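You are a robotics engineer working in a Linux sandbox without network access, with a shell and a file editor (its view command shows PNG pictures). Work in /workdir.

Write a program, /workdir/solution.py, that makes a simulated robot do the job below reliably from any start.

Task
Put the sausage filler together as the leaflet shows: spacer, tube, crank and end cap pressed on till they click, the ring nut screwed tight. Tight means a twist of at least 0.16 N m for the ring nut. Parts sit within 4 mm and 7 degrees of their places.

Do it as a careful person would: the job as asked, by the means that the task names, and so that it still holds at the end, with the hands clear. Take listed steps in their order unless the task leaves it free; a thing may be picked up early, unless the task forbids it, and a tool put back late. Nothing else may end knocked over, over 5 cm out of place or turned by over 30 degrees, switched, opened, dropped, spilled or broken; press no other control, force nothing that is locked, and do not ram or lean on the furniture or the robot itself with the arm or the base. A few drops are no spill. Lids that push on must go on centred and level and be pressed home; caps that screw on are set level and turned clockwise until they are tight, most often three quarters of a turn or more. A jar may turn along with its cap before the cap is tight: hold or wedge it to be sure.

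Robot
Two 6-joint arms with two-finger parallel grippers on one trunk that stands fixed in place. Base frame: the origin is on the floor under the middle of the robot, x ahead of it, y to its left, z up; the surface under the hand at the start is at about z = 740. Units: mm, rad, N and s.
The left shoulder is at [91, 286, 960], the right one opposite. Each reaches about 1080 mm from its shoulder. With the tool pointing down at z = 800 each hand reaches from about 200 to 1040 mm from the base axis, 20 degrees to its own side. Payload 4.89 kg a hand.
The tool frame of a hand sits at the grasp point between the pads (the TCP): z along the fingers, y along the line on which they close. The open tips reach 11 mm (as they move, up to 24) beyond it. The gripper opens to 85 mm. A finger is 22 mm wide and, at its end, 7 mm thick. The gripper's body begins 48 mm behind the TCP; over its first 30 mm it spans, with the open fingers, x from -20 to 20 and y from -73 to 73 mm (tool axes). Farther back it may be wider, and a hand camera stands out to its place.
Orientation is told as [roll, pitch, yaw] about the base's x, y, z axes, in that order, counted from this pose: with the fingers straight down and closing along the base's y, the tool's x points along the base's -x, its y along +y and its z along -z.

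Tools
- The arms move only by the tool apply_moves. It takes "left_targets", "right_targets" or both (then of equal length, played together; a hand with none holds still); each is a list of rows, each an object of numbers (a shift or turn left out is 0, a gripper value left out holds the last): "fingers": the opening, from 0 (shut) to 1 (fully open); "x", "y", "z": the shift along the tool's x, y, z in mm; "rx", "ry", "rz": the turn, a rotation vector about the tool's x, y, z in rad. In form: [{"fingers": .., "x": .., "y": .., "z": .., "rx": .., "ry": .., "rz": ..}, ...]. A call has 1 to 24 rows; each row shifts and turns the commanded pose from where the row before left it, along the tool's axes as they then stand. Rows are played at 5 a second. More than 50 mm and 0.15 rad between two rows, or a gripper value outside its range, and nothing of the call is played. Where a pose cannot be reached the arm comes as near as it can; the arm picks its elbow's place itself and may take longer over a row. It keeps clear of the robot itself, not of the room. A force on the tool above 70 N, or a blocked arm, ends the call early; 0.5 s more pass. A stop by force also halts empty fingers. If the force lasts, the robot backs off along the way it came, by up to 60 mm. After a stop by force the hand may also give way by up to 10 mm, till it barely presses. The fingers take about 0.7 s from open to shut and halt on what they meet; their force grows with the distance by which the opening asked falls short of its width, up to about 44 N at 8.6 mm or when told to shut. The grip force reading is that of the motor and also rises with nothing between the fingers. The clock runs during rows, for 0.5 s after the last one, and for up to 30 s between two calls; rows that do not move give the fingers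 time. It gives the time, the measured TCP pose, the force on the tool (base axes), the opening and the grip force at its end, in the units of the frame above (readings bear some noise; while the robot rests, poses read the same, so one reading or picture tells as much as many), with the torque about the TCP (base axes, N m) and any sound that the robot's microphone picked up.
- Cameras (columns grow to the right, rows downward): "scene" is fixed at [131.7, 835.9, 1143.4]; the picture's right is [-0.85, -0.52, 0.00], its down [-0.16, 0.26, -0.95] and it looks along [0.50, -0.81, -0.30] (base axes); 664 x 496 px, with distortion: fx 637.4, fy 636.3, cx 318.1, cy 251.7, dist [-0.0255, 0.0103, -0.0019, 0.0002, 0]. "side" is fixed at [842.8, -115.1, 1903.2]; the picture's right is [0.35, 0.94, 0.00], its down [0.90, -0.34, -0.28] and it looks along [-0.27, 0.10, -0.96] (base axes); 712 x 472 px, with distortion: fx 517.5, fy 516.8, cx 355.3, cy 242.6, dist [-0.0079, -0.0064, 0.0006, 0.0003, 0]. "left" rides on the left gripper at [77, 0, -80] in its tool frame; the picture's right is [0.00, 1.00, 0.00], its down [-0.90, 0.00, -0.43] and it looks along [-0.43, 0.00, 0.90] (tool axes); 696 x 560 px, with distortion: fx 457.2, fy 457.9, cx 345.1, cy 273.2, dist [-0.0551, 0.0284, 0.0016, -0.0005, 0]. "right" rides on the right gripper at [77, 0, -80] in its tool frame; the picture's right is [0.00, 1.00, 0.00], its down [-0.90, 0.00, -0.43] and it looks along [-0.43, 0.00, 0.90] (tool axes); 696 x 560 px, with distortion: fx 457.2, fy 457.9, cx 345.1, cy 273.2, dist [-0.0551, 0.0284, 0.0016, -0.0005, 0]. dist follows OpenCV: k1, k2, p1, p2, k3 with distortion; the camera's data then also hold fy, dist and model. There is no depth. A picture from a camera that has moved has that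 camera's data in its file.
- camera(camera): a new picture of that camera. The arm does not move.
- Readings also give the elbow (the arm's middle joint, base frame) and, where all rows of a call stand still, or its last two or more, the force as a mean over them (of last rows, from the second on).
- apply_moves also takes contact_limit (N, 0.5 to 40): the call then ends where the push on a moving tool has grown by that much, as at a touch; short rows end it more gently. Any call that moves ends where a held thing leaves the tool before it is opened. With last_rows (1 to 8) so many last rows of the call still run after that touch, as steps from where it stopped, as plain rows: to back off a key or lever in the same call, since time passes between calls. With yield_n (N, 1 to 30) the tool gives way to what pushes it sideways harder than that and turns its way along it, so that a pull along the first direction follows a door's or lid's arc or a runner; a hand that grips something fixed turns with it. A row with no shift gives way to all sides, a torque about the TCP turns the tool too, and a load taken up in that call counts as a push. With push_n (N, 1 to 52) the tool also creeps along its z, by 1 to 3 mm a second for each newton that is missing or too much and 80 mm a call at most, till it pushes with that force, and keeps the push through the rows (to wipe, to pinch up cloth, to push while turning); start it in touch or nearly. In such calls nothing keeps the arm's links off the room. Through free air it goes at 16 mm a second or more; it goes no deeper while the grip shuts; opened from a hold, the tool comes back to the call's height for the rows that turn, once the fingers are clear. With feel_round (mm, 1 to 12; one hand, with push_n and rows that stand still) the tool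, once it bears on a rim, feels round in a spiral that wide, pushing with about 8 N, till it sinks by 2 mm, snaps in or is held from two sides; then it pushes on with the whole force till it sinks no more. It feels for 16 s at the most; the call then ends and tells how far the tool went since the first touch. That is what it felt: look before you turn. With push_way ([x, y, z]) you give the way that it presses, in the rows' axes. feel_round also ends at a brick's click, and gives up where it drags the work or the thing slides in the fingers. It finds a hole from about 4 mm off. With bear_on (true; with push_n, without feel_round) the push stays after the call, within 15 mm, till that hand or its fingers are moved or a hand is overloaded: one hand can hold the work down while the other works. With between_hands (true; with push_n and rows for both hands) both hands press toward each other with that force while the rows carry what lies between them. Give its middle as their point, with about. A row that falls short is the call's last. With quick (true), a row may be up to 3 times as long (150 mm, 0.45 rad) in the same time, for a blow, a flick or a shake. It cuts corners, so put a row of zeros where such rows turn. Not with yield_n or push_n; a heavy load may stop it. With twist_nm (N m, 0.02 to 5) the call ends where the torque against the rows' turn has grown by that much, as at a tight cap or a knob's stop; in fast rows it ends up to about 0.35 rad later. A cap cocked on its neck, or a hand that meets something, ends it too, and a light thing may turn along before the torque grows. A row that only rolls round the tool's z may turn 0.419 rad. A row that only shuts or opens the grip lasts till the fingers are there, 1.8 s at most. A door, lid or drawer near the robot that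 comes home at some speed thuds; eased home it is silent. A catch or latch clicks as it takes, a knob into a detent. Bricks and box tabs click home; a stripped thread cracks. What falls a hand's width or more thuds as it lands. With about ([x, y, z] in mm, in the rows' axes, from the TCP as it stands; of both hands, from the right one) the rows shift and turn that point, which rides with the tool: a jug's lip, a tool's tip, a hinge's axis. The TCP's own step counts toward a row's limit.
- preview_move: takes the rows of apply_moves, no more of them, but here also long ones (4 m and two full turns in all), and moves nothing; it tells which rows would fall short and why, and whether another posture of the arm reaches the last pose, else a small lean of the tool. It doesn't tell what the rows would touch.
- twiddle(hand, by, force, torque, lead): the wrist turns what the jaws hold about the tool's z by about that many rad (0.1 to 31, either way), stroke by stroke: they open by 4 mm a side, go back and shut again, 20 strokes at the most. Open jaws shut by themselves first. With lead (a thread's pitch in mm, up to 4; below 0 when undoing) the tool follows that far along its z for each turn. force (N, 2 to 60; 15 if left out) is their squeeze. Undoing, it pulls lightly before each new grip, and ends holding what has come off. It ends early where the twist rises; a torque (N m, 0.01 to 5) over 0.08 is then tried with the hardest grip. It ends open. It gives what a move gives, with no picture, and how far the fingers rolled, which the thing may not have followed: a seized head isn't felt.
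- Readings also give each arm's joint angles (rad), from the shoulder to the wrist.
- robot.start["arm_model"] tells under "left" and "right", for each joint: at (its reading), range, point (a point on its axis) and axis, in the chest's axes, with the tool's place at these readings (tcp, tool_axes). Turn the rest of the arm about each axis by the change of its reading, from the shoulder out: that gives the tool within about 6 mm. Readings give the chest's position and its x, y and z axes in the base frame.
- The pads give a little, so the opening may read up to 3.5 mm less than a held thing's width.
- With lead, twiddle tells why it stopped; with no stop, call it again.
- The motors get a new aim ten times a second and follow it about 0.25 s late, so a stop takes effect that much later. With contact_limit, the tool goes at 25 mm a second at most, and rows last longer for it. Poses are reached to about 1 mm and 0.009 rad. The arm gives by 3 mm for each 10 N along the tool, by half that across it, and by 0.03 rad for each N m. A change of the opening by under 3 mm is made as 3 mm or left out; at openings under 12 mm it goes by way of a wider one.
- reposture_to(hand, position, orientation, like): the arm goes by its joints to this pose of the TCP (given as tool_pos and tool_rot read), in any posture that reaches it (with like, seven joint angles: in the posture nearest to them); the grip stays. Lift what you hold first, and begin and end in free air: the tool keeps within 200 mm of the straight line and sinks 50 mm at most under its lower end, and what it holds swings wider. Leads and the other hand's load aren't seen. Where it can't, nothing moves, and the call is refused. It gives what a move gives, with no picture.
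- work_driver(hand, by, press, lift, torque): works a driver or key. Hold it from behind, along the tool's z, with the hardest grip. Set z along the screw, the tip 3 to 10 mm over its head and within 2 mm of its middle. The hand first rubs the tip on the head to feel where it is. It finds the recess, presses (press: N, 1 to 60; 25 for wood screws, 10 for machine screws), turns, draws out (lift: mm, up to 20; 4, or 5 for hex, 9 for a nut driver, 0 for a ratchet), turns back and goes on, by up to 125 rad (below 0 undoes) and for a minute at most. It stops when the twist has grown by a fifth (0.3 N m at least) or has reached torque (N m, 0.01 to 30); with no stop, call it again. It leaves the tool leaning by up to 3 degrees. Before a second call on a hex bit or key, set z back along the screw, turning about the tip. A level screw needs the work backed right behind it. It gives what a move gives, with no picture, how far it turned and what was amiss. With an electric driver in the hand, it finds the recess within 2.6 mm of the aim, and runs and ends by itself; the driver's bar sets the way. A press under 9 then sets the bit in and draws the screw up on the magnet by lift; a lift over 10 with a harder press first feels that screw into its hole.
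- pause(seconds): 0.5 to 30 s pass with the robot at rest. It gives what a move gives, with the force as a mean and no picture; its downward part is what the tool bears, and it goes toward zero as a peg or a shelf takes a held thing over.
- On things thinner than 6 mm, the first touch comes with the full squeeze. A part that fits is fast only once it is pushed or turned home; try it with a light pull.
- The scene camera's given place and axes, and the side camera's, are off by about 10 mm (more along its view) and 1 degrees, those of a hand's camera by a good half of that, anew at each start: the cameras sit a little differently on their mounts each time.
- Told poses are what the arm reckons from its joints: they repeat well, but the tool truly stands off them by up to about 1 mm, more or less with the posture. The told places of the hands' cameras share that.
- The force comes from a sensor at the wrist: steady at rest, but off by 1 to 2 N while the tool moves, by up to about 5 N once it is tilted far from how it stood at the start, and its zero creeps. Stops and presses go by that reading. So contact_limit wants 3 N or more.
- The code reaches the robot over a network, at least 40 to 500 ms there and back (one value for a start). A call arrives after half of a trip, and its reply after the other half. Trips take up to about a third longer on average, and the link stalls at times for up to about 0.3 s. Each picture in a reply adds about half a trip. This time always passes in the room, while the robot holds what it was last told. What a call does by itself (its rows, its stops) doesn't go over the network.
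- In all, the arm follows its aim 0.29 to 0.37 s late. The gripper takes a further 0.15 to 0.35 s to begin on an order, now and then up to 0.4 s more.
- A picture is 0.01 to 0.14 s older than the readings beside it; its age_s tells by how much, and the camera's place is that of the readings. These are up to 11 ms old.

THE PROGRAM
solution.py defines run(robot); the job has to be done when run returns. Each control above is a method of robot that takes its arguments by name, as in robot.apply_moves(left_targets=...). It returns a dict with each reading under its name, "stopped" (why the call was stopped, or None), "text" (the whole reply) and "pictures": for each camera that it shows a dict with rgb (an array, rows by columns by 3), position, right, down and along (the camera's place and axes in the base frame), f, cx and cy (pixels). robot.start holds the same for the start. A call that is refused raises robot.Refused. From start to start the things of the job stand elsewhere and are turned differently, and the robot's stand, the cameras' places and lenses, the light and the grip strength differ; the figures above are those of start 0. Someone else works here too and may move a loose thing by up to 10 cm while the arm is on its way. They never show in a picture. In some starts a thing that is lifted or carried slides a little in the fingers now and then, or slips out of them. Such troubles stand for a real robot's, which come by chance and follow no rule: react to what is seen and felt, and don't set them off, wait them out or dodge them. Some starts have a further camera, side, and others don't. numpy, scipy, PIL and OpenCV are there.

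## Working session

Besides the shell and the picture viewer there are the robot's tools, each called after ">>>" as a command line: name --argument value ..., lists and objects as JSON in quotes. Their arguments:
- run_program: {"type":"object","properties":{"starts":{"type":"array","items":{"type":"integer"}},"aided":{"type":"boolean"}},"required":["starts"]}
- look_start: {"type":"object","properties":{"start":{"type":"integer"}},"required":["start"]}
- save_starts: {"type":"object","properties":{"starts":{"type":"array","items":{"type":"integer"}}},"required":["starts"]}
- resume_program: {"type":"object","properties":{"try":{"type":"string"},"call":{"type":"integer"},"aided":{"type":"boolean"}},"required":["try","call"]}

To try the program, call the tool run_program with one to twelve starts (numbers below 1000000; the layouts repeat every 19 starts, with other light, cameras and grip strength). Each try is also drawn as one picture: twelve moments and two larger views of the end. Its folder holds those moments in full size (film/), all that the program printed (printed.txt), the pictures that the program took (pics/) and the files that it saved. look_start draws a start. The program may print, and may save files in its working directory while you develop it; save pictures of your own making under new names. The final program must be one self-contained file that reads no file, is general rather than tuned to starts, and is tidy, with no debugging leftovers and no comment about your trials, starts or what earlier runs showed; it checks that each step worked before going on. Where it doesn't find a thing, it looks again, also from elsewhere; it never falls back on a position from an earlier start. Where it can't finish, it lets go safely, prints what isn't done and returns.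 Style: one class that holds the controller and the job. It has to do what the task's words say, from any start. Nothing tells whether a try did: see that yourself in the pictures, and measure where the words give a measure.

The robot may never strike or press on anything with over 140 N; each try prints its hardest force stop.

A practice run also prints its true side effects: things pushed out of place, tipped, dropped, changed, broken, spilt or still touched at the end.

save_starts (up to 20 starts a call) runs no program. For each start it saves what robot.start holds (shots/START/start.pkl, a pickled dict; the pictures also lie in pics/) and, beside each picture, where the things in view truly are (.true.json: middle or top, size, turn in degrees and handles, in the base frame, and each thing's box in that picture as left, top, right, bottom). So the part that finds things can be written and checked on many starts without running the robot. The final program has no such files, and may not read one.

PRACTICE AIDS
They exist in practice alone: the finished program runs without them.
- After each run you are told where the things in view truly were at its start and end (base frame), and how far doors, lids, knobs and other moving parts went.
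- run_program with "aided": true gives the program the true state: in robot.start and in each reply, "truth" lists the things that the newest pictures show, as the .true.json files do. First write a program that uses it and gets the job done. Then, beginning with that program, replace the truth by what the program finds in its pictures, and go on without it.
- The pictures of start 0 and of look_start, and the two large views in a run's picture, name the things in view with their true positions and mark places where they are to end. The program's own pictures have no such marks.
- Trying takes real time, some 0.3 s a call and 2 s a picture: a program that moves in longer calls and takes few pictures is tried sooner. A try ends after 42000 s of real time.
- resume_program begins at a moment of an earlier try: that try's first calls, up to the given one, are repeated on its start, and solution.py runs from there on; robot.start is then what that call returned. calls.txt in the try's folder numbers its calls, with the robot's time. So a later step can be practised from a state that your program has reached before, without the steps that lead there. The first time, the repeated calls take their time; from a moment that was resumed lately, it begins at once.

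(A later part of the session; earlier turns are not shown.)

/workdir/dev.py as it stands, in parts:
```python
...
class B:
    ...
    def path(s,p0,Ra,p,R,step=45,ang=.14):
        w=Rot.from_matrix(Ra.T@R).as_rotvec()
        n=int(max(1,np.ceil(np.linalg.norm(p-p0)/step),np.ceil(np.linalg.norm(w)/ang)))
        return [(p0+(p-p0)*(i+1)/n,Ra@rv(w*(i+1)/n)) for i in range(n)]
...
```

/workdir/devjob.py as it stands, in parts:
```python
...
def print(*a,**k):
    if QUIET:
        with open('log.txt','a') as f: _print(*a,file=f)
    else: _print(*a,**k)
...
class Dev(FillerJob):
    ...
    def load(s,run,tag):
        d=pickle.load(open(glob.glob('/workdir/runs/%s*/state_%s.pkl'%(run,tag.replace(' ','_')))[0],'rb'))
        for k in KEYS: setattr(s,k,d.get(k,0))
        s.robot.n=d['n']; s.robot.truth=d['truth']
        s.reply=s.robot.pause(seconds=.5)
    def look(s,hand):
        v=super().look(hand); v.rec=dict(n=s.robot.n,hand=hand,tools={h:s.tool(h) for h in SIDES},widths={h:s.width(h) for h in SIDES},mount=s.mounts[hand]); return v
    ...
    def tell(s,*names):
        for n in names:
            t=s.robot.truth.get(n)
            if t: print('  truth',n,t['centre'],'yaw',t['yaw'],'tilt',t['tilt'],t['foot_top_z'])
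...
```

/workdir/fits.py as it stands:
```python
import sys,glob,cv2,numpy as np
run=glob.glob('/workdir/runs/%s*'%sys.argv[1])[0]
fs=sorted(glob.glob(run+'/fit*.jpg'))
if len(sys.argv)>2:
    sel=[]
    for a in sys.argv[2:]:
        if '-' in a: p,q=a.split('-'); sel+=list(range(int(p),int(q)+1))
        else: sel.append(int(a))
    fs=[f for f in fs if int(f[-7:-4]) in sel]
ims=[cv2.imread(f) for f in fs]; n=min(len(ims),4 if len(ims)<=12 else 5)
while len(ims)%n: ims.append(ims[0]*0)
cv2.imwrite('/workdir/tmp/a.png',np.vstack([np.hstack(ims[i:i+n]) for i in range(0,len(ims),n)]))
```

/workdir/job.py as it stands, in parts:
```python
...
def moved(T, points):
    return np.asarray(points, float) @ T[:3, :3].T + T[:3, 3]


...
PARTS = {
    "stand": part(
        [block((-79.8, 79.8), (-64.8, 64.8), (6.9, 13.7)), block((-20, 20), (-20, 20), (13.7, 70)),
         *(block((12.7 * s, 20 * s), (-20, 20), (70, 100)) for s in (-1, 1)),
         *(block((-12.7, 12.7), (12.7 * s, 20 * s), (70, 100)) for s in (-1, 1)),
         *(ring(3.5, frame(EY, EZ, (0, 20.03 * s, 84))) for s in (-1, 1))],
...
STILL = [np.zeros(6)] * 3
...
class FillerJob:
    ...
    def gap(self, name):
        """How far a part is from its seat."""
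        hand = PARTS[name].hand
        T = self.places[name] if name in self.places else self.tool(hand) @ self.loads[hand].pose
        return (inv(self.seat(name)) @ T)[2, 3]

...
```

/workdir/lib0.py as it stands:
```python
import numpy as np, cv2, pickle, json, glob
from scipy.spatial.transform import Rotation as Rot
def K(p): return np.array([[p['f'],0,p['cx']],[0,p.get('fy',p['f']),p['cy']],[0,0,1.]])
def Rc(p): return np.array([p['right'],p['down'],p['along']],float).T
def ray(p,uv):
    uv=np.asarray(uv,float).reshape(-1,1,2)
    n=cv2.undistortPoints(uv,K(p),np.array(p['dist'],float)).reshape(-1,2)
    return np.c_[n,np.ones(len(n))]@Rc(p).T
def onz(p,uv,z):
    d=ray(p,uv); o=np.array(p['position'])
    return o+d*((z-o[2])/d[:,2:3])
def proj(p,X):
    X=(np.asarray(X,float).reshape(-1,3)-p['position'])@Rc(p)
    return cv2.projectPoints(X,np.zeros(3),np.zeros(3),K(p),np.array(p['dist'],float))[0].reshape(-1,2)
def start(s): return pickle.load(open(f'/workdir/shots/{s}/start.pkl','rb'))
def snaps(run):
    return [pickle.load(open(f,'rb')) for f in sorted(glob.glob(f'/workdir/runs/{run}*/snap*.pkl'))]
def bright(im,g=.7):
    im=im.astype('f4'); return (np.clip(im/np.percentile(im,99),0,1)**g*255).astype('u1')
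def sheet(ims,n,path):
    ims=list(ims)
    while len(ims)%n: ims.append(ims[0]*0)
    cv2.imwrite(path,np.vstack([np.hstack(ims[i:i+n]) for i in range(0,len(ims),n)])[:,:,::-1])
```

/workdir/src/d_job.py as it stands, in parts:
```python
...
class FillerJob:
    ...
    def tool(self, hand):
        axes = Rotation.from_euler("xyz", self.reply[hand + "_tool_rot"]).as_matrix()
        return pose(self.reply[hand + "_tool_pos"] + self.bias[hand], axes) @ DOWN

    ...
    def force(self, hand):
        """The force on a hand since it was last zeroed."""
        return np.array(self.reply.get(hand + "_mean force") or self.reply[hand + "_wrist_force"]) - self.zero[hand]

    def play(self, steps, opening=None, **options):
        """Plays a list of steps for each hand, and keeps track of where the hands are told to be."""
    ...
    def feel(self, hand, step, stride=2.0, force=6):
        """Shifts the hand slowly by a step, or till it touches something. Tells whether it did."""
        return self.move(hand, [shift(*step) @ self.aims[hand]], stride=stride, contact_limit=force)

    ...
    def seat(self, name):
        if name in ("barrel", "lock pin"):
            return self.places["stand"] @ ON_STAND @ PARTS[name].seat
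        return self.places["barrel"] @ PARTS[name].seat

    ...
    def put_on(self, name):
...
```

```bash
cd /workdir && sed -n '/saved set_stand/,/saved spacer/p' runs/053_start82/log.txt | cut -c1-175 | awk 'NR<=150' | grep -v "contact_limit': 6" | head -90
```

```text
== saved set_stand call 82 t 167.1
#82 t167 PUT_ON barrel
#82 t167 FETCH barrel
#82 t167 TAKE right barrel
  fit114 barrel share 0.77 d [-0.23 -0.01 -0.87] [-0.25 -0.02  0.55] mid [ 934.43 -257.95  807.13] swell -0.001 0.1s
  fit115 barrel share 0.82 d [ 0.27 -0.3  -1.31] [-0.13 -0.05 -0.1 ] mid [ 934.69 -258.25  806.69] swell 0.001 0.2s
  width 40.0
#90 t186 OFFER barrel
  fit116 barrel share 0.83 d [-0.31 -0.13  0.53] [-0.25  0.2  -0.12] mid [698.78 -65.5  938.03] swell -0.001 0.1s
  fit117 filler share 0.80 d [ 0.63  0.29 -0.4 ] [ 0.06 -0.07 -0.18] mid [733.48  -6.11 788.85] swell 0.001 0.2s
#96 t196 SLIDE barrel
!! Trouble: the barrel does not go on.
#122 t234 PUT_ON barrel
#122 t234 OFFER barrel
  fit118 barrel share 0.80 d [-2.29 -0.03  0.32] [-1.32  1.    0.86] mid [698.67 -65.93 935.75] swell -0.004 0.1s
  fit119 filler share 0.76 d [-0.27 -0.15  0.05] [ 0.06 -0.08 -0.09] mid [733.28  -5.76 788.9 ] swell 0.000 0.2s
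#128 t244 SLIDE barrel
  gap 2.3
#129 t248 RELEASE right
#131 t251 CONFIRM barrel
  fit120 barrel share 0.81 d [-0.61  0.07  0.76] [ 0.33  0.08 -0.6 ] mid [732.47  -9.44 874.67] swell 0.000 0.2s
== saved barrel call 133 t 255.6
#133 t256 PUT_ON lock pin
#134 t260 FETCH lock pin
#134 t260 TAKE left lock pin
  fit121 lock pin share 0.62 d [0.6  1.21 0.08] [0.   0.31 0.9 ] mid [763.6  195.62 763.08] swell 0.001 0.1s
  fit122 lock pin share 0.70 d [ 0.17 -0.69 -0.9 ] [ 0.   -0.26 -0.13] mid [763.76 194.93 762.1 ] swell 0.003 0.2s
  width 20.1
#142 t274 OFFER lock pin
  fit123 lock pin share 0.75 d [1.3  0.21 0.32] [ 0.06 -0.04  0.11] mid [676.16  30.33 884.99] swell 0.003 0.1s
  fit124 filler share 0.68 d [-1.24 -0.81 -0.4 ] [-0.06 -0.23  0.2 ] mid [732.53  -4.32 788.5 ] swell 0.001 0.3s
#148 t283 SLIDE lock pin
  gap 19.5
#149 t287 RELEASE left
#151 t290 SHOVE lock pin
#151 t290 TOUCH left lock pin 19.525278409110342
  went 19.0
  gap 0.6
== saved lock pin call 157 t 300.6
#157 t301 PUT_ON auger
#157 t301 FETCH auger
#157 t301 TAKE left auger
  fit125 auger share 0.77 d [-1.28 -2.7  -0.24] [ 0.19  0.   -0.83] mid [960.3  245.17 766.76] swell 0.000 0.1s
  fit126 auger share 0.70 d [ 0.75  0.06 -0.97] [ 0.07 -0.   -0.08] mid [961.05 245.23 766.03] swell 0.003 0.2s
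  width 34.4
#165 t316 OFFER auger
  fit127 auger share 0.70 d [0.83 0.08 0.32] [-0.   -0.11  0.16] mid [673.26  14.56 900.39] swell 0.001 0.1s
  fit128 filler share 0.57 d [1.04 0.74 0.  ] [ 0.05 -0.   -1.44] mid [733.16  -8.76 873.54] swell 0.001 0.2s
#171 t326 SLIDE auger
  gap 49.5
#173 t336 RELEASE left
#175 t338 SHOVE auger
#175 t338 TOUCH left auger 49.491516371536534
  went 49.8
  gap -0.3
== saved auger call 182 t 352.6
#182 t353 PUT_ON spacer
#182 t353 FETCH spacer
#182 t353 TAKE left spacer
  fit129 spacer share 0.83 d [ 1.47 -1.47 -0.41] [ 0.12 -0.05  0.01] mid [893.14 327.93 751.59] swell -0.001 0.1s
  fit130 spacer share 0.83 d [ 0.4   0.96 -1.59] [ 0.36 -0.15  0.04] mid [893.53 328.89 750.41] swell 0.005 0.2s
  width 43.7
#191 t372 OFFER spacer
  fit131 spacer share 0.80 d [-0.2   0.11  0.77] [-0.03  1.19 -0.03] mid [697.78  78.27 898.82] swell -0.006 0.1s
  fit132 filler share 0.56 d [ 0.37 -0.55 -0.26] [-0.24  0.12 -1.1 ] mid [732.63  -9.13 873.28] swell 0.003 0.2s
#198 t388 SLIDE spacer
!! Trouble: the spacer does not go on.
#218 t416 PUT_ON spacer
#218 t416 OFFER spacer
  fit133 spacer share 0.82 d [-0.29  0.    0.38] [-0.03  0.29 -0.03] mid [699.09  79.27 897.59] swell -0.004 0.1s
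  fit134 filler share 0.57 d [ 0.48  0.21 -0.02] [-0.31  0.06  2.85] mid [732.85  -9.63 873.26] swell 0.003 0.2s
#224 t426 SLIDE spacer
!! Trouble: the spacer does not go on.
#244 t454 SET_DOWN left
  #249 t468.3 l 9 {'contact_limit': 4} [889.5, 333.8, 777.5] F [-0.9, 1.3, 2.0] T [-0.01, 0.07, -0.01] w 43.1 stopped in row 6 (left hand): CONTACT 
#249 t468 RELEASE left
#251 t471 PUT_ON spacer
#251 t471 FETCH spacer
#251 t471 TAKE left spacer
  fit135 spacer share 0.83 d [-0.18 -0.98 -0.45] [ 0.06 -0.07  0.01] mid [893.35 327.91 751.55] swell -0.001 0.2s
  fit136 spacer share 0.83 d [ 0.34  0.72 -1.38] [ 0.25 -0.15  0.01] mid [893.69 328.63 750.62] swell 0.004 0.2s
  width 43.1
#259 t485 OFFER spacer
  fit137 spacer share 0.82 d [-0.1   0.14 -0.27] [-0.06 -0.21 -0.06] mid [695.21  77.65 899.85] swell 0.001 0.1s
  fit138 filler share 0.59 d [-0.13  0.23 -0.02] [-0.07 -0.    1.5 ] mid [733.09  -9.49 873.23] swell 0.003 0.2s
#266 t502 SLIDE spacer
  gap 3.2
#271 t510 RELEASE left
#273 t512 SHOVE spacer
#273 t512 TOUCH left spacer 3.2488965146874187
```

```bash
cd /workdir && sed -n '/#96 t196/,/#122 t234/p;/#198 t388/,/#218 t416/p;/#224 t426/,/#244 t454/p;/#266 t502/,/saved spacer/p' runs/053_start82/log.txt | cut -c1-125 | sed 's/{.contact_limit.: 6}//; s/T \[.*\] w/w/' | head -70; python fits.py 053_start82 131-138
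```

```text
#96 t196 SLIDE barrel
  #97 t198.2 r 19  [730.1, -18.0, 943.9] F [-0.9, -1.2, -1.6] w 39.7 stopped in r
  #99 t201.2 r 14  [730.4, -17.6, 939.3] F [-0.4, -0.4, -5.3] w 39.7 stopped in row
  #102 t207.1 r 12  [730.6, -17.5, 927.6] F [-0.6, -0.5, 2.4] w 39.7 stopped in row
  #105 t211.8 r 5  [730.6, -17.6, 927.5] F [-0.1, -0.4, 2.4] w 39.7 stopped in row 
  #107 t214.6 r 5  [730.4, -18.4, 927.7] F [1.0, 1.2, 1.8] w 39.7 stopped in row 5 
  #109 t217.3 r 5  [730.5, -17.0, 927.4] F [-0.8, -0.7, 2.3] w 39.7 stopped in row
  #111 t220.0 r 5  [730.6, -17.8, 927.5] F [-2.3, -1.0, 0.9] w 39.7 stopped in row
  #113 t222.7 r 5  [730.6, -17.7, 927.7] F [-0.3, 0.1, 1.7] w 39.7 stopped in row 4 
  #115 t225.2 r 5  [731.3, -18.9, 927.9] F [-1.8, 1.9, 2.3] w 39.7 stopped in row 4 
  #117 t227.7 r 5  [731.3, -16.9, 927.9] F [-3.7, -0.2, 2.7] w 39.7 stopped in row 4
  #119 t230.2 r 5  [730.4, -16.4, 927.8] F [-0.4, -1.7, -1.0] w 39.7 stopped in row
  #121 t233.0 r 5  [729.0, -18.6, 928.7] F [-0.2, 0.7, -2.3] w 39.7 stopped in row 4
!! Trouble: the barrel does not go on.
#122 t234 PUT_ON barrel
#198 t388 SLIDE spacer
  #199 t390.7 l 10  [729.2, 64.5, 871.9] F [-3.0, 2.9, 1.1] w 43.1 stopped in row 9
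  #201 t393.4 l 6  [729.6, 64.2, 871.8] F [-2.9, 2.6, 1.7] w 43.1 stopped in row 5 (
  #203 t396.1 l 6  [729.4, 63.7, 873.5] F [-2.3, 2.7, -0.2] w 43.1 stopped in row 5 (
  #205 t398.9 l 6  [729.3, 64.4, 871.4] F [-2.4, 1.8, 3.7] w 43.1 stopped in row 4 (
  #207 t401.3 l 6  [730.4, 64.8, 871.7] F [-2.5, 2.3, 2.1] w 43.1 stopped in row 4 (
  #209 t403.9 l 6  [727.9, 64.3, 871.5] F [-1.9, 3.6, 1.4] w 43.1 stopped in row 4 
  #211 t406.7 l 6  [730.5, 64.3, 872.7] F [-3.5, 2.4, 0.1] w 43.1 stopped in row 4 (l
  #213 t409.2 l 6  [730.6, 64.8, 871.8] F [-4.8, 3.3, 2.9] w 43.1 stopped in row 4 (
  #215 t412.1 l 6  [728.9, 64.4, 871.2] F [-2.6, 2.0, 3.9] w 43.1 stopped in row 5 (
  #217 t414.8 l 6  [727.7, 64.3, 872.0] F [-1.2, 2.9, 0.9] w 43.1 stopped in row 5 (
!! Trouble: the spacer does not go on.
#218 t416 PUT_ON spacer
#224 t426 SLIDE spacer
  #225 t428.3 l 10  [726.9, 63.8, 872.2] F [-2.2, 3.2, 0.7] w 43.1 stopped in row 9 
  #227 t431.0 l 6  [726.5, 63.7, 872.1] F [-2.6, 2.6, 0.5] w 43.1 stopped in row 5 (
  #229 t433.8 l 6  [727.2, 63.5, 873.1] F [-2.6, 2.9, 1.1] w 43.1 stopped in row 5 (
  #231 t436.4 l 6  [727.0, 63.9, 871.7] F [-1.6, 3.5, 1.9] w 43.1 stopped in row 5
  #233 t439.1 l 6  [727.7, 63.9, 872.1] F [-3.5, 2.4, 1.1] w 43.1 stopped in row 5 (
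  #235 t441.8 l 6  [726.0, 63.9, 872.0] F [-2.1, 2.9, 1.2] w 43.1 stopped in row 5 (le
  #237 t444.8 l 6  [728.4, 64.0, 873.7] F [-2.9, 2.5, 0.4] w 43.1 stopped in row 4 (
  #239 t447.4 l 6  [728.2, 64.5, 871.5] F [-3.4, 2.0, 3.3] w 43.1 stopped in row 4 
  #241 t450.1 l 6  [726.1, 64.0, 871.5] F [-2.1, 1.8, 4.3] w 43.1 stopped in row 5 
  #243 t452.8 l 6  [725.1, 63.9, 872.1] F [-1.5, 3.4, 1.1] w 43.1 stopped in row 5 (
!! Trouble: the spacer does not go on.
#244 t454 SET_DOWN left
#266 t502 SLIDE spacer
  #267 t504.4 l 11  [725.2, 61.3, 871.9] F [-1.7, 3.6, 0.7] w 43.1 stopped in row 1
  #269 t507.1 l 5  [725.6, 61.3, 872.4] F [-2.3, 3.6, 0.8] w 43.1 stopped in row 5 (
  #271 t509.7 l 5  [725.0, 60.9, 873.4] F [-1.9, 3.4, 0.5] w 43.1 stopped in row 4 (
  gap 3.2
#271 t510 RELEASE left
#273 t512 SHOVE spacer
#273 t512 TOUCH left spacer 3.2488965146874187
  #278 t520.0 l 9  [724.6, 70.3, 872.7] F [-1.6, 3.3, 0.6] w 30.4 stopped in row 7 
  went 1.7
  gap 1.6
#278 t520 SQUEEZE spacer
#278 t520 TOUCH right barrel 0
  #283 t530.9 r 8  [729.5, -78.1, 873.6] F [-1.3, -1.6, 1.5] w 21.7 stopped in row
  went -0.1
  #287 t538.6 l 6  [724.5, 68.7, 873.4] F [-6.45, 28.66, 2.68] w 31.3  {'heard': 'snap'}
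  #287 t538.6 r 6  [729.7, -77.6, 873.9] F [-2.39, -25.07, 5.13] w 22.3  {'heard': 'snap'}
== saved spacer call 293 t 548.6
```

View /workdir/tmp/a.png

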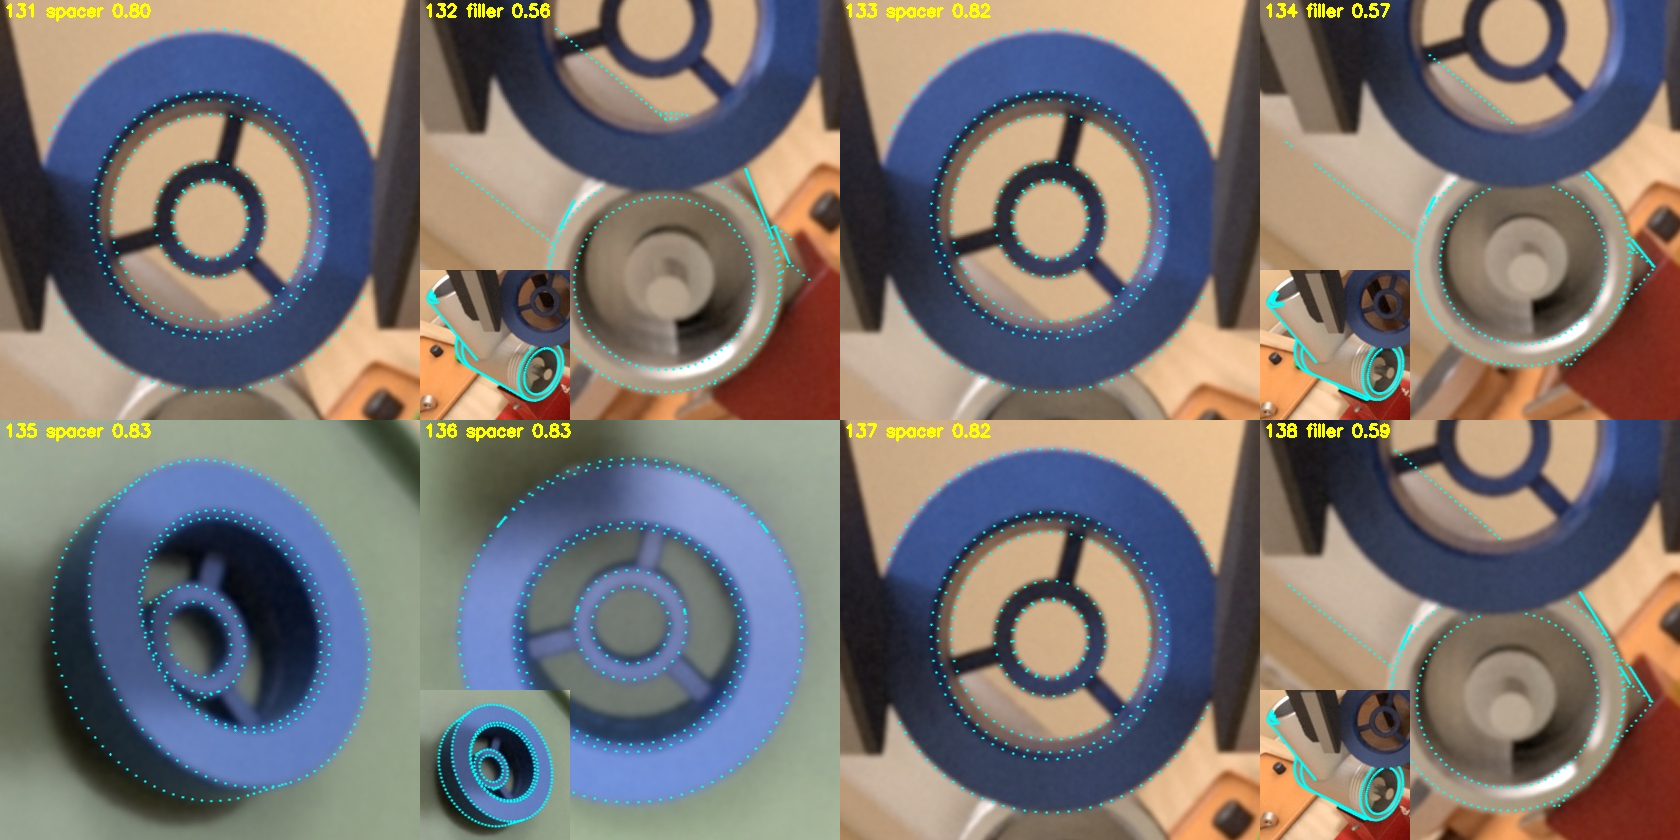

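```bash
cd /workdir && cat > solution.py <<'EOF'
import sys; sys.path.insert(0,'/workdir')
from devjob import *
class D(Dev):
    def slide(s,name):
        p,way=PARTS[name],s.way(name); h=p.hand
        s.robot.loud=True
        s.feel(h,(s.gap(name)-(p.stop or -4))*way); print('gap',s.gap(name),'F',s.force(h),'zero',s.zero[h])
        v=s.look(h); s.tell('barrel',name,'auger'); print('model',s.seat(name)[:3,3],moved(s.tool(h)@s.loads[h].pose,p.middle))
        for i in range(2):
            s.play({h:STILL},push_n=9,feel_round=4,push_way=(way@s.tool(h)[:3,:3]).tolist()); print('gap',s.gap(name),'F',s.force(h))
            v=s.look(h); s.tell('barrel',name,'auger'); print('model',s.seat(name)[:3,3],moved(s.tool(h)@s.loads[h].pose,p.middle))
            if s.gap(name)<3.5: break
        raise Done
def run(robot):
    j=D(robot); j.load('053_start82','auger')
    try: j.put_on('spacer')
    except Done: pass
EOF
```

```text
(no output)
```

>>> resume_program --try "053_start82" --call 182 --aided true

```text
start 82: the program ran to its end; ended at 410 s after 21 calls; force stops 0; side effects: sf spacer is still touched; picture: runs/054_start82/film.png
truly, at the start (base frame, mm): filler stand middle [828.0, -46.0, 790.0], turned -101.0 degrees; filler barrel middle [934.0, -257.0, 807.0], turned -85.0 degrees; lock pin middle [764.0, 195.0, 763.0], turned -90.0 degrees; feed auger middle [961.0, 246.0, 767.0], turned 0.0 degrees; thrust collar middle [699.0, -261.0, 749.0], turned 119.0 degrees; feed hopper middle [907.0, -418.0, 768.0], turned -53.0 degrees; meat pusher middle [810.0, -537.0, 785.0], turned 46.0 degrees; star spacer middle [894.0, 329.0, 752.0], turned -132.0 degrees; sausage tube middle [817.0, 427.0, 757.0], turned 108.0 degrees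; ring nut middle [883.0, 229.0, 759.0], turned 115.0 degrees; hand crank middle [805.0, -267.0, 756.0], turned -51.0 degrees; end cap middle [713.0, -340.0, 753.0], turned -18.0 degrees; orange tray middle [848.0, -319.0, 755.0], turned -87.0 degrees
truly, at the end (base frame, mm): filler stand middle [732.0, -5.0, 790.0], turned -90.0 degrees; filler barrel middle [732.0, -11.0, 875.0], turned -90.0 degrees; lock pin middle [724.0, -5.0, 823.0], turned -88.0 degrees; feed auger middle [732.0, -26.0, 867.0], turned 4.0 degrees; thrust collar middle [699.0, -261.0, 749.0], turned 119.0 degrees; feed hopper middle [907.0, -418.0, 768.0], turned -53.0 degrees; meat pusher middle [810.0, -537.0, 785.0], turned 46.0 degrees; star spacer middle [732.0, 37.0, 871.0], turned -2.0 degrees; sausage tube middle [817.0, 427.0, 757.0], turned 108.0 degrees; ring nut middle [883.0, 229.0, 759.0], turned 115.0 degrees; hand crank middle [805.0, -267.0, 756.0], turned -51.0 degrees; end cap middle [713.0, -340.0, 753.0], turned -18.0 degrees; green tray middle [857.0, 255.0, 754.0], turned -90.0 degrees; sausage filler leaflet middle [1149.0, 29.0, 873.0], turned -86.0 degrees; orange tray middle [848.0, -319.0, 755.0], turned -87.0 degrees; grey tray middle [922.0, 224.0, 536.0], turned 90.0 degrees
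```

```bash
cd /workdir && tail -32 runs/054_start82/log.txt | cut -c1-420
```

```text
#183 t354 PUT_ON spacer
#183 t354 FETCH spacer
#183 t354 TAKE left spacer
  fit001 spacer share 0.83 d [ 1.57 -1.54 -0.43] [ 0.12 -0.07 -0.  ] mid [893.23 327.86 751.57] swell -0.001 0.2s
  fit002 spacer share 0.81 d [ 0.24  1.01 -1.65] [ 0.39 -0.08  0.03] mid [893.47 328.88 750.35] swell 0.005 0.3s
  width 43.7
#192 t374 OFFER spacer
  fit003 spacer share 0.81 d [-0.32  0.11  0.66] [-0.03  1.53 -0.03] mid [696.83  78.98 898.51] swell -0.006 0.1s
  fit004 filler share 0.59 d [ 0.41 -0.65 -0.06] [-0.23  0.15 -1.15] mid [732.53  -9.17 873.48] swell 0.003 0.2s
  #200 t392.5 l 11 {'contact_limit': 6} [729.5, 64.2, 871.7] F [-2.2, 3.0, 0.3] T [-0.01, 0.06, 0.06] w 43.1 stopped in row 9 (left hand): CONTACT 
gap 4.775790959476872 F [-0.07  1.35 -0.51] zero [-2.13  1.65  0.81]
  truth barrel [732.0, -9.0, 875.0] yaw -89.0 tilt 90 [811.0, 938.0]
  truth spacer [734.0, 39.0, 868.0] yaw -2.0 tilt 90 [837.0, 899.0]
  truth auger [732.0, -24.0, 867.0] yaw -2.0 tilt 90 [843.0, 892.0]
model [734.28  29.06 866.82] [734.15  41.85 866.82]
  #202 t410.0 l 3 {'push_n': 9, 'feel_round': 4} [726.8, 62.0, 875.8] F [-3.53, 9.29, 2.46] T [0.2, 0.03, 0.16] w 43.1  {'the left tool went since the first touch': [-3.0, -1.8, 3.7], 'TEXT': ['the left tool went since the first touch: [-3.0, -1.8, 3.7]']}
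gap 2.576454149774662 F [-1.4   7.64  1.65]
  truth barrel [732.0, -11.0, 875.0] yaw -90.0 tilt 87 [810.0, 941.0]
  truth spacer [732.0, 37.0, 871.0] yaw -2.0 tilt 88 [840.0, 903.0]
  truth auger [732.0, -26.0, 867.0] yaw 4.0 tilt 93 [839.0, 895.0]
model [734.28  29.06 866.82] [731.76  39.78 870.58]
```

```bash
cd /workdir; grep -n "def fit" -A62 src/b_pictures.py | head -120
```

```text
113:def fit(thing, guess, views, pivot, spread, screens=()):
114-    """The pose near a guess at which a thing's edges suit the views best, and the share of them that is seen there.
115-
116-    spread tells how far the guess may be off: three shifts along and three turns about the axes of the pivot. The
117-    thing may also look a little bigger or smaller than its model, so that its size counts for little as a distance.
118-    """
119-    sigma = np.r_[spread[:3], np.radians(spread[3:]), min(0.008, 0.25 / thing.radius)]
120-
121-    def posed(x):
122-        return pivot @ twist(x[:6] * sigma[:6]) @ inv(pivot) @ guess
123-
124-    def swollen(x):
125-        gain = x[6] * sigma[6]
126-        return posed(x) @ pose(-gain * thing.middle, (1 + gain) * np.eye(3))
127-
128-    def slopes(view, x, points):
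129-        pixels = project(view, moved(swollen(x), points))
130-        return np.stack([project(view, moved(swollen(x + d), points)) - pixels for d in 1e-3 * np.eye(7)], -1) * 1e3
131-
132-    def first_tries(view):
133-        points, tangents = edges(thing, guess, view, screens, max(2.0, thing.radius / 25))
134-        if len(points) < 10:
135-            return []
136-        if view.maps is None:
137-            view.maps = edge_maps(view.image)
138-        pixels, normals, _ = pixel_normals(view, guess, points, tangents)
139-        gain = slopes(view, np.zeros(7), points).mean(0)
140-        du, dv = (np.linspace(-reach, reach, min(int(reach) + 1, 45) | 1) for reach in 3 * length(gain))
141-        u, v = (np.clip(pixels[:, i, None] + d + 0.5, 0, view.size[i] - 1).astype(int) for i, d in enumerate((du, dv)))
142-        scores = view.maps[direction_bins(normals)[:, None, None], v[:, :, None], u[:, None, :]].mean(0, float)
143-        return [np.linalg.pinv(gain) @ (du[j], dv[i]) for i, j in peaks(scores, 2, 2)]
144-
145-    def refined(x):
146-        for i, reach in enumerate((8, 6, 4, 3, 2.5, 2, 1.5, 1.5)):
147-            if i in (0, 4):
148-                outlines = [(view, *edges(thing, posed(x), view, screens)) for view in views]
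149-            normal, pull, shares = np.eye(7), -x, []
150-            for view, points, tangents in (each for each in outlines if len(each[1]) > 10):
151-                pixels, normals, weights = pixel_normals(view, swollen(x), points, tangents)
152-                offsets, clear = find_edges(view, pixels, normals, reach)
153-                J = np.einsum("nk,nkj->nj", normals, slopes(view, x, points))
154-                trust = weights * clear / (1 + (offsets / (0.6 * reach)) ** 2) * 25 / (100 + weights.sum())
155-                normal, pull = normal + J.T @ (J * trust[:, None]), pull + J.T @ (trust * offsets)
156-                shares.append(np.sum(weights * clear * np.exp(-0.5 * (offsets / 1.2) ** 2)) / (weights.sum() + 5))
157-            x = x + np.linalg.solve(normal, pull)
158-        return x, shares or [0.0]
159-
160-    x, shares = max((refined(x) for x in [np.zeros(7), *first_tries(views[-1])]),
161-                    key=lambda result: np.mean(result[1]) - 0.004 * result[0] @ result[0])
162-    return Data(pose=posed(x), swollen=swollen(x), share=np.mean(shares), least=min(shares))
163-
164-
165-def find_mount(thing, guess, views, mount):
166-    """Where a camera is, seen from where it is told to be, from its views of a thing that stands on the table.
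167-
168-    Gives that mount, the thing's pose, and how many of the views bear them out.
169-    """
170-    level = shift(*guess[:2, 3], TABLE) @ turn(EZ, heading(guess[:, 0]))
171-    x = np.r_[untwist(mount), np.zeros(6)]
172-
173-    def misses(x):
174-        rows = [(to_pixels(view, moved(inv(view.told @ twist(x[:6])) @ level @ twist(x[6:]), points)) - pixels).ravel()
175-                * weight for view, points, pixels, weight in seen]
```

```bash
cd /workdir && cat > tmp/inhand.py <<'EOF'
import glob,re,sys,collections,numpy as np
S=collections.defaultdict(list)
for f in sorted(sum((glob.glob('/workdir/runs/%s*/log.txt'%p) for p in sys.argv[1:]),[])):
    L=open(f).read().split('\n'); run=f.split('/')[-2].replace('_start','/')
    for i,l in enumerate(L):
        m=re.match(r'#\d+ t\d+ OFFER (.*)',l)
        if not m: continue
        n=m[1]; best=None; gap=None; k=0
        for q in L[i+1:i+60]:
            mm=re.match(r'  fit\d+ %s share ([\d.]+) d \[(.*?)\] \[(.*?)\] mid .* swell ([-\d.]+)'%n,q)
            if mm and (best is None or float(mm[1])>best[0]): best=(float(mm[1]),np.array(mm[2].split(),float),np.array(mm[3].split(),float),float(mm[4]))
            if 'CONTACT' in q: k+=1
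            if q.startswith('  gap'): gap=float(q.split()[1]); break
            if q.startswith('!!'): break
        if best: S[n].append((run,best,gap,k))
for n,v in S.items():
    print(n); print('  '+' | '.join('%s z%.1f s%.1f g%s%s'%(r[1:],b[1][2],100*b[3],g,' n%d'%k if k>1 else '') for r,b,g,k in v))
EOF
python tmp/inhand.py 048 049 053
```

```text
barrel
  48/48 z0.2 s-0.1 g1.4 | 48/49 z0.0 s0.1 g2.3 | 48/60 z1.0 s-0.1 g1.5 | 48/63 z0.1 s-0.1 g0.9 | 49/59 z0.2 s0.0 g1.5 | 49/66 z0.7 s-0.2 g1.8 | 49/69 z-0.1 s-0.0 g1.5 | 49/70 z0.7 s-0.2 g2.5 | 49/71 z-0.0 s0.0 g1.6 | 49/72 z0.2 s-0.0 g1.1 | 49/73 z0.3 s-0.1 g0.7 | 49/74 z0.7 s-0.1 g1.4 | 49/82 z1.2 s-0.1 g1.1 n14 | 53/63 z-0.1 s-0.1 g0.7 | 53/64 z-0.3 s0.1 g2.3 | 53/66 z0.9 s-0.1 g1.5 | 53/75 z-0.2 s0.0 g1.2 | 53/76 z0.0 s-0.1 g1.4 | 53/82 z0.5 s-0.1 gNone n12 | 53/82 z0.3 s-0.4 g2.3
lock pin
  48/48 z-0.0 s0.2 g18.8 | 48/49 z0.4 s0.1 g19.7 | 48/60 z-0.4 s0.3 g19.4 | 48/63 z0.2 s0.3 g19.7 | 49/59 z-0.2 s0.3 g19.3 | 49/66 z0.4 s0.1 g18.6 | 49/69 z-0.2 s0.2 g19.1 | 49/70 z2.3 s-0.2 g19.8 | 49/71 z-0.2 s0.2 g19.6 | 49/72 z1.1 s0.1 g19.3 | 49/73 z-0.2 s0.1 g19.4 | 49/74 z-0.3 s0.4 g19.3 | 49/82 z0.1 s0.4 gNone | 49/82 z-0.3 s0.2 gNone | 49/82 z-0.3 s0.2 gNone | 49/82 z-0.2 s0.1 gNone | 49/82 z-0.1 s0.1 gNone | 49/82 z-0.1 s0.1 gNone | 53/63 z0.1 s0.3 g19.2 | 53/64 z0.5 s0.3 g19.6 | 53/66 z0.1 s0.2 g19.2 | 53/75 z-0.5 s0.3 g21.0 | 53/76 z-0.1 s0.3 g20.9 | 53/82 z0.3 s0.3 g19.5
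auger
  48/48 z-0.4 s0.1 g50.6 | 48/49 z-0.4 s0.1 g49.5 | 48/60 z0.0 s0.0 g50.2 | 48/63 z-0.4 s0.1 g50.9 n2 | 49/59 z-0.1 s0.1 g50.1 | 49/66 z-0.3 s0.1 g50.3 | 49/69 z-0.4 s0.1 g49.9 | 49/70 z0.6 s0.1 g50.2 | 49/71 z0.3 s0.0 g50.5 | 49/72 z0.5 s0.1 g50.2 | 49/73 z1.6 s0.2 g50.2 | 49/74 z0.4 s0.0 g50.1 | 53/63 z0.3 s0.1 g51.4 | 53/64 z0.1 s0.1 g50.0 | 53/66 z-0.1 s0.1 g49.9 | 53/75 z-0.1 s0.0 g49.8 | 53/76 z0.4 s0.1 g50.3 | 53/82 z0.3 s0.1 g49.5
spacer
  48/48 z-0.2 s0.2 g1.6 | 48/49 z0.2 s0.1 g1.7 | 48/60 z-0.3 s0.3 g1.5 | 48/63 z-0.2 s0.1 g3.3 n2 | 49/59 z0.2 s0.0 g2.2 | 49/66 z0.3 s0.0 g1.9 | 49/69 z-0.1 s-0.0 g2.8 | 49/70 z0.3 s-0.2 g3.3 | 49/71 z-0.3 s0.2 g1.9 | 49/72 z-0.5 s0.1 g1.6 | 49/73 z-0.1 s0.0 g2.1 | 49/74 z-0.4 s0.3 g2.9 | 53/63 z-0.4 s0.1 g3.0 | 53/64 z0.0 s0.2 g3.4 n3 | 53/66 z-0.4 s-0.0 g2.3 | 53/75 z-0.6 s-0.1 g3.3 | 53/76 z-0.1 s-0.3 g2.6 | 53/82 z0.8 s-0.6 gNone n10 | 53/82 z0.4 s-0.4 gNone n10 | 53/82 z-0.3 s0.1 g3.2 n3
tube
  48/48 z0.8 s-0.1 g1.9 | 48/49 z0.2 s0.1 g1.7 n2 | 48/60 z-0.2 s0.2 g2.6 | 48/63 z-0.4 s0.3 g2.6 n10 | 49/59 z-1.0 s0.5 g2.0 | 49/69 z-0.3 s0.2 g2.0 | 49/70 z0.9 s-0.0 g2.6 n3 | 49/71 z-0.8 s0.5 g1.8 | 49/72 z-1.2 s0.4 g2.4 | 49/73 z0.0 s0.2 g1.9 | 49/74 z-0.0 s0.1 g3.0 n3 | 53/63 z0.1 s0.1 g2.7 n2 | 53/64 z0.3 s0.2 g2.9 n2 | 53/66 z0.5 s-0.1 g2.6 | 53/75 z0.1 s0.2 g2.4 n2 | 53/76 z0.7 s-0.1 g2.5 | 53/82 z-1.0 s-0.2 g3.4 n5
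ring nut
  48/48 z0.2 s-0.3 g5.1 n7 | 48/49 z0.3 s-0.1 g5.5 | 48/60 z0.2 s-0.2 g8.6 n2 | 48/63 z-0.0 s-0.0 g5.8 | 49/59 z0.0 s-0.0 g6.2 | 49/69 z-0.2 s-0.1 g4.2 | 49/70 z1.0 s-0.1 g4.7 | 49/71 z0.1 s-0.3 g6.0 | 49/72 z0.1 s-0.2 g4.9 | 49/73 z0.0 s-0.1 g5.2 | 49/74 z1.9 s-0.5 g7.5 n10 | 53/63 z-0.2 s0.2 g7.3 n3 | 53/64 z0.0 s0.2 g8.8 | 53/66 z0.2 s-0.3 g5.8 | 53/75 z1.9 s-0.6 g6.6 | 53/76 z1.3 s0.2 g5.6 n2 | 53/82 z-0.1 s-0.1 g6.8 n2
thrust collar
  48/48 z-0.2 s-0.1 g0.9 | 48/49 z-0.5 s0.1 g0.3 | 48/60 z-0.0 s-0.2 g0.7 | 49/59 z0.2 s-0.2 g-1.1 | 49/69 z0.1 s0.1 g-1.4 | 49/70 z0.6 s-0.4 g0.8 | 49/71 z0.5 s-0.4 g0.1 | 49/72 z0.1 s-0.0 g-0.6 | 49/73 z0.4 s-0.4 g-0.6 | 49/74 z0.2 s-0.2 g-0.4 | 53/63 z0.3 s-0.0 g-0.4 | 53/64 z-0.4 s0.3 g0.7 | 53/75 z-0.5 s-0.1 g-1.0 | 53/76 z0.0 s-0.3 g-3.9 | 53/82 z0.0 s-0.2 g0.3
crank
  48/48 z0.2 s-0.0 g1.0 | 48/49 z0.4 s-0.0 g1.3 | 48/60 z0.4 s-0.0 g0.5 | 49/59 z0.7 s-0.0 g-0.2 | 49/69 z0.3 s-0.0 g0.4 | 49/70 z-0.5 s-0.0 g1.4 | 49/71 z0.2 s-0.0 g0.4 | 49/72 z0.9 s-0.1 g-0.0 | 49/73 z0.4 s-0.1 g0.1 | 49/74 z0.6 s-0.1 g-0.4 | 53/63 z1.0 s-0.1 g0.4 | 53/64 z-0.9 s0.1 g0.7 | 53/75 z0.3 s-0.1 g-0.6 | 53/76 z0.3 s-0.1 g-0.5 | 53/82 z0.7 s-0.1 g0.2
end cap
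  48/48 z-0.5 s0.0 g0.0 | 48/49 z0.4 s0.1 g0.3 | 48/60 z-0.6 s0.0 g-1.5 | 49/59 z-0.5 s0.2 g-1.0 | 49/69 z0.0 s0.0 g0.2 | 49/70 z-0.1 s-0.0 g0.8 | 49/71 z0.3 s0.0 g0.6 | 49/72 z0.6 s-0.1 g-0.0 | 49/73 z0.0 s-0.0 g-0.3 | 49/74 z-0.2 s-0.0 g-0.7 | 53/63 z0.1 s-0.1 g-0.5 | 53/64 z-0.6 s0.1 g0.9 | 53/75 z-0.1 s0.0 g-1.1 | 53/76 z-0.1 s-0.2 g1.2 | 53/82 z0.3 s-0.1 g-0.2
hopper
  48/48 z-0.3 s0.2 g1.8 | 48/49 z-0.3 s0.1 g1.7 | 48/60 z0.4 s0.2 g0.9 | 49/59 z0.3 s0.1 g0.6 | 49/69 z-0.2 s0.1 g1.0 | 49/71 z0.3 s0.1 g1.8 | 49/72 z0.5 s0.0 g1.2 | 49/73 z1.0 s0.0 g0.5 | 49/74 z0.2 s0.1 g-0.1 | 53/63 z-0.0 s0.1 g1.0 | 53/64 z-0.9 s0.3 g1.8 | 53/75 z-0.1 s0.2 g0.5 | 53/76 z0.4 s0.1 g0.6 | 53/82 z0.5 s0.1 g1.1
pusher
  48/48 z0.2 s0.1 g1.8 | 48/49 z-0.2 s0.2 g0.8 | 48/60 z0.6 s-0.1 g1.7 | 49/59 z-0.2 s0.1 g1.1 | 49/69 z0.2 s0.1 g1.6 | 49/71 z0.9 s-0.1 g2.4 | 49/72 z0.1 s0.1 g1.4 | 49/73 z1.0 s-0.1 g1.1 | 49/74 z0.8 s-0.1 g0.9 | 53/63 z-0.2 s0.0 g1.0 | 53/64 z-0.2 s-0.0 g1.5 | 53/75 z0.2 s-0.0 g-0.3 | 53/76 z0.0 s0.1 g1.4 | 53/82 z1.4 s-0.2 g0.7
```

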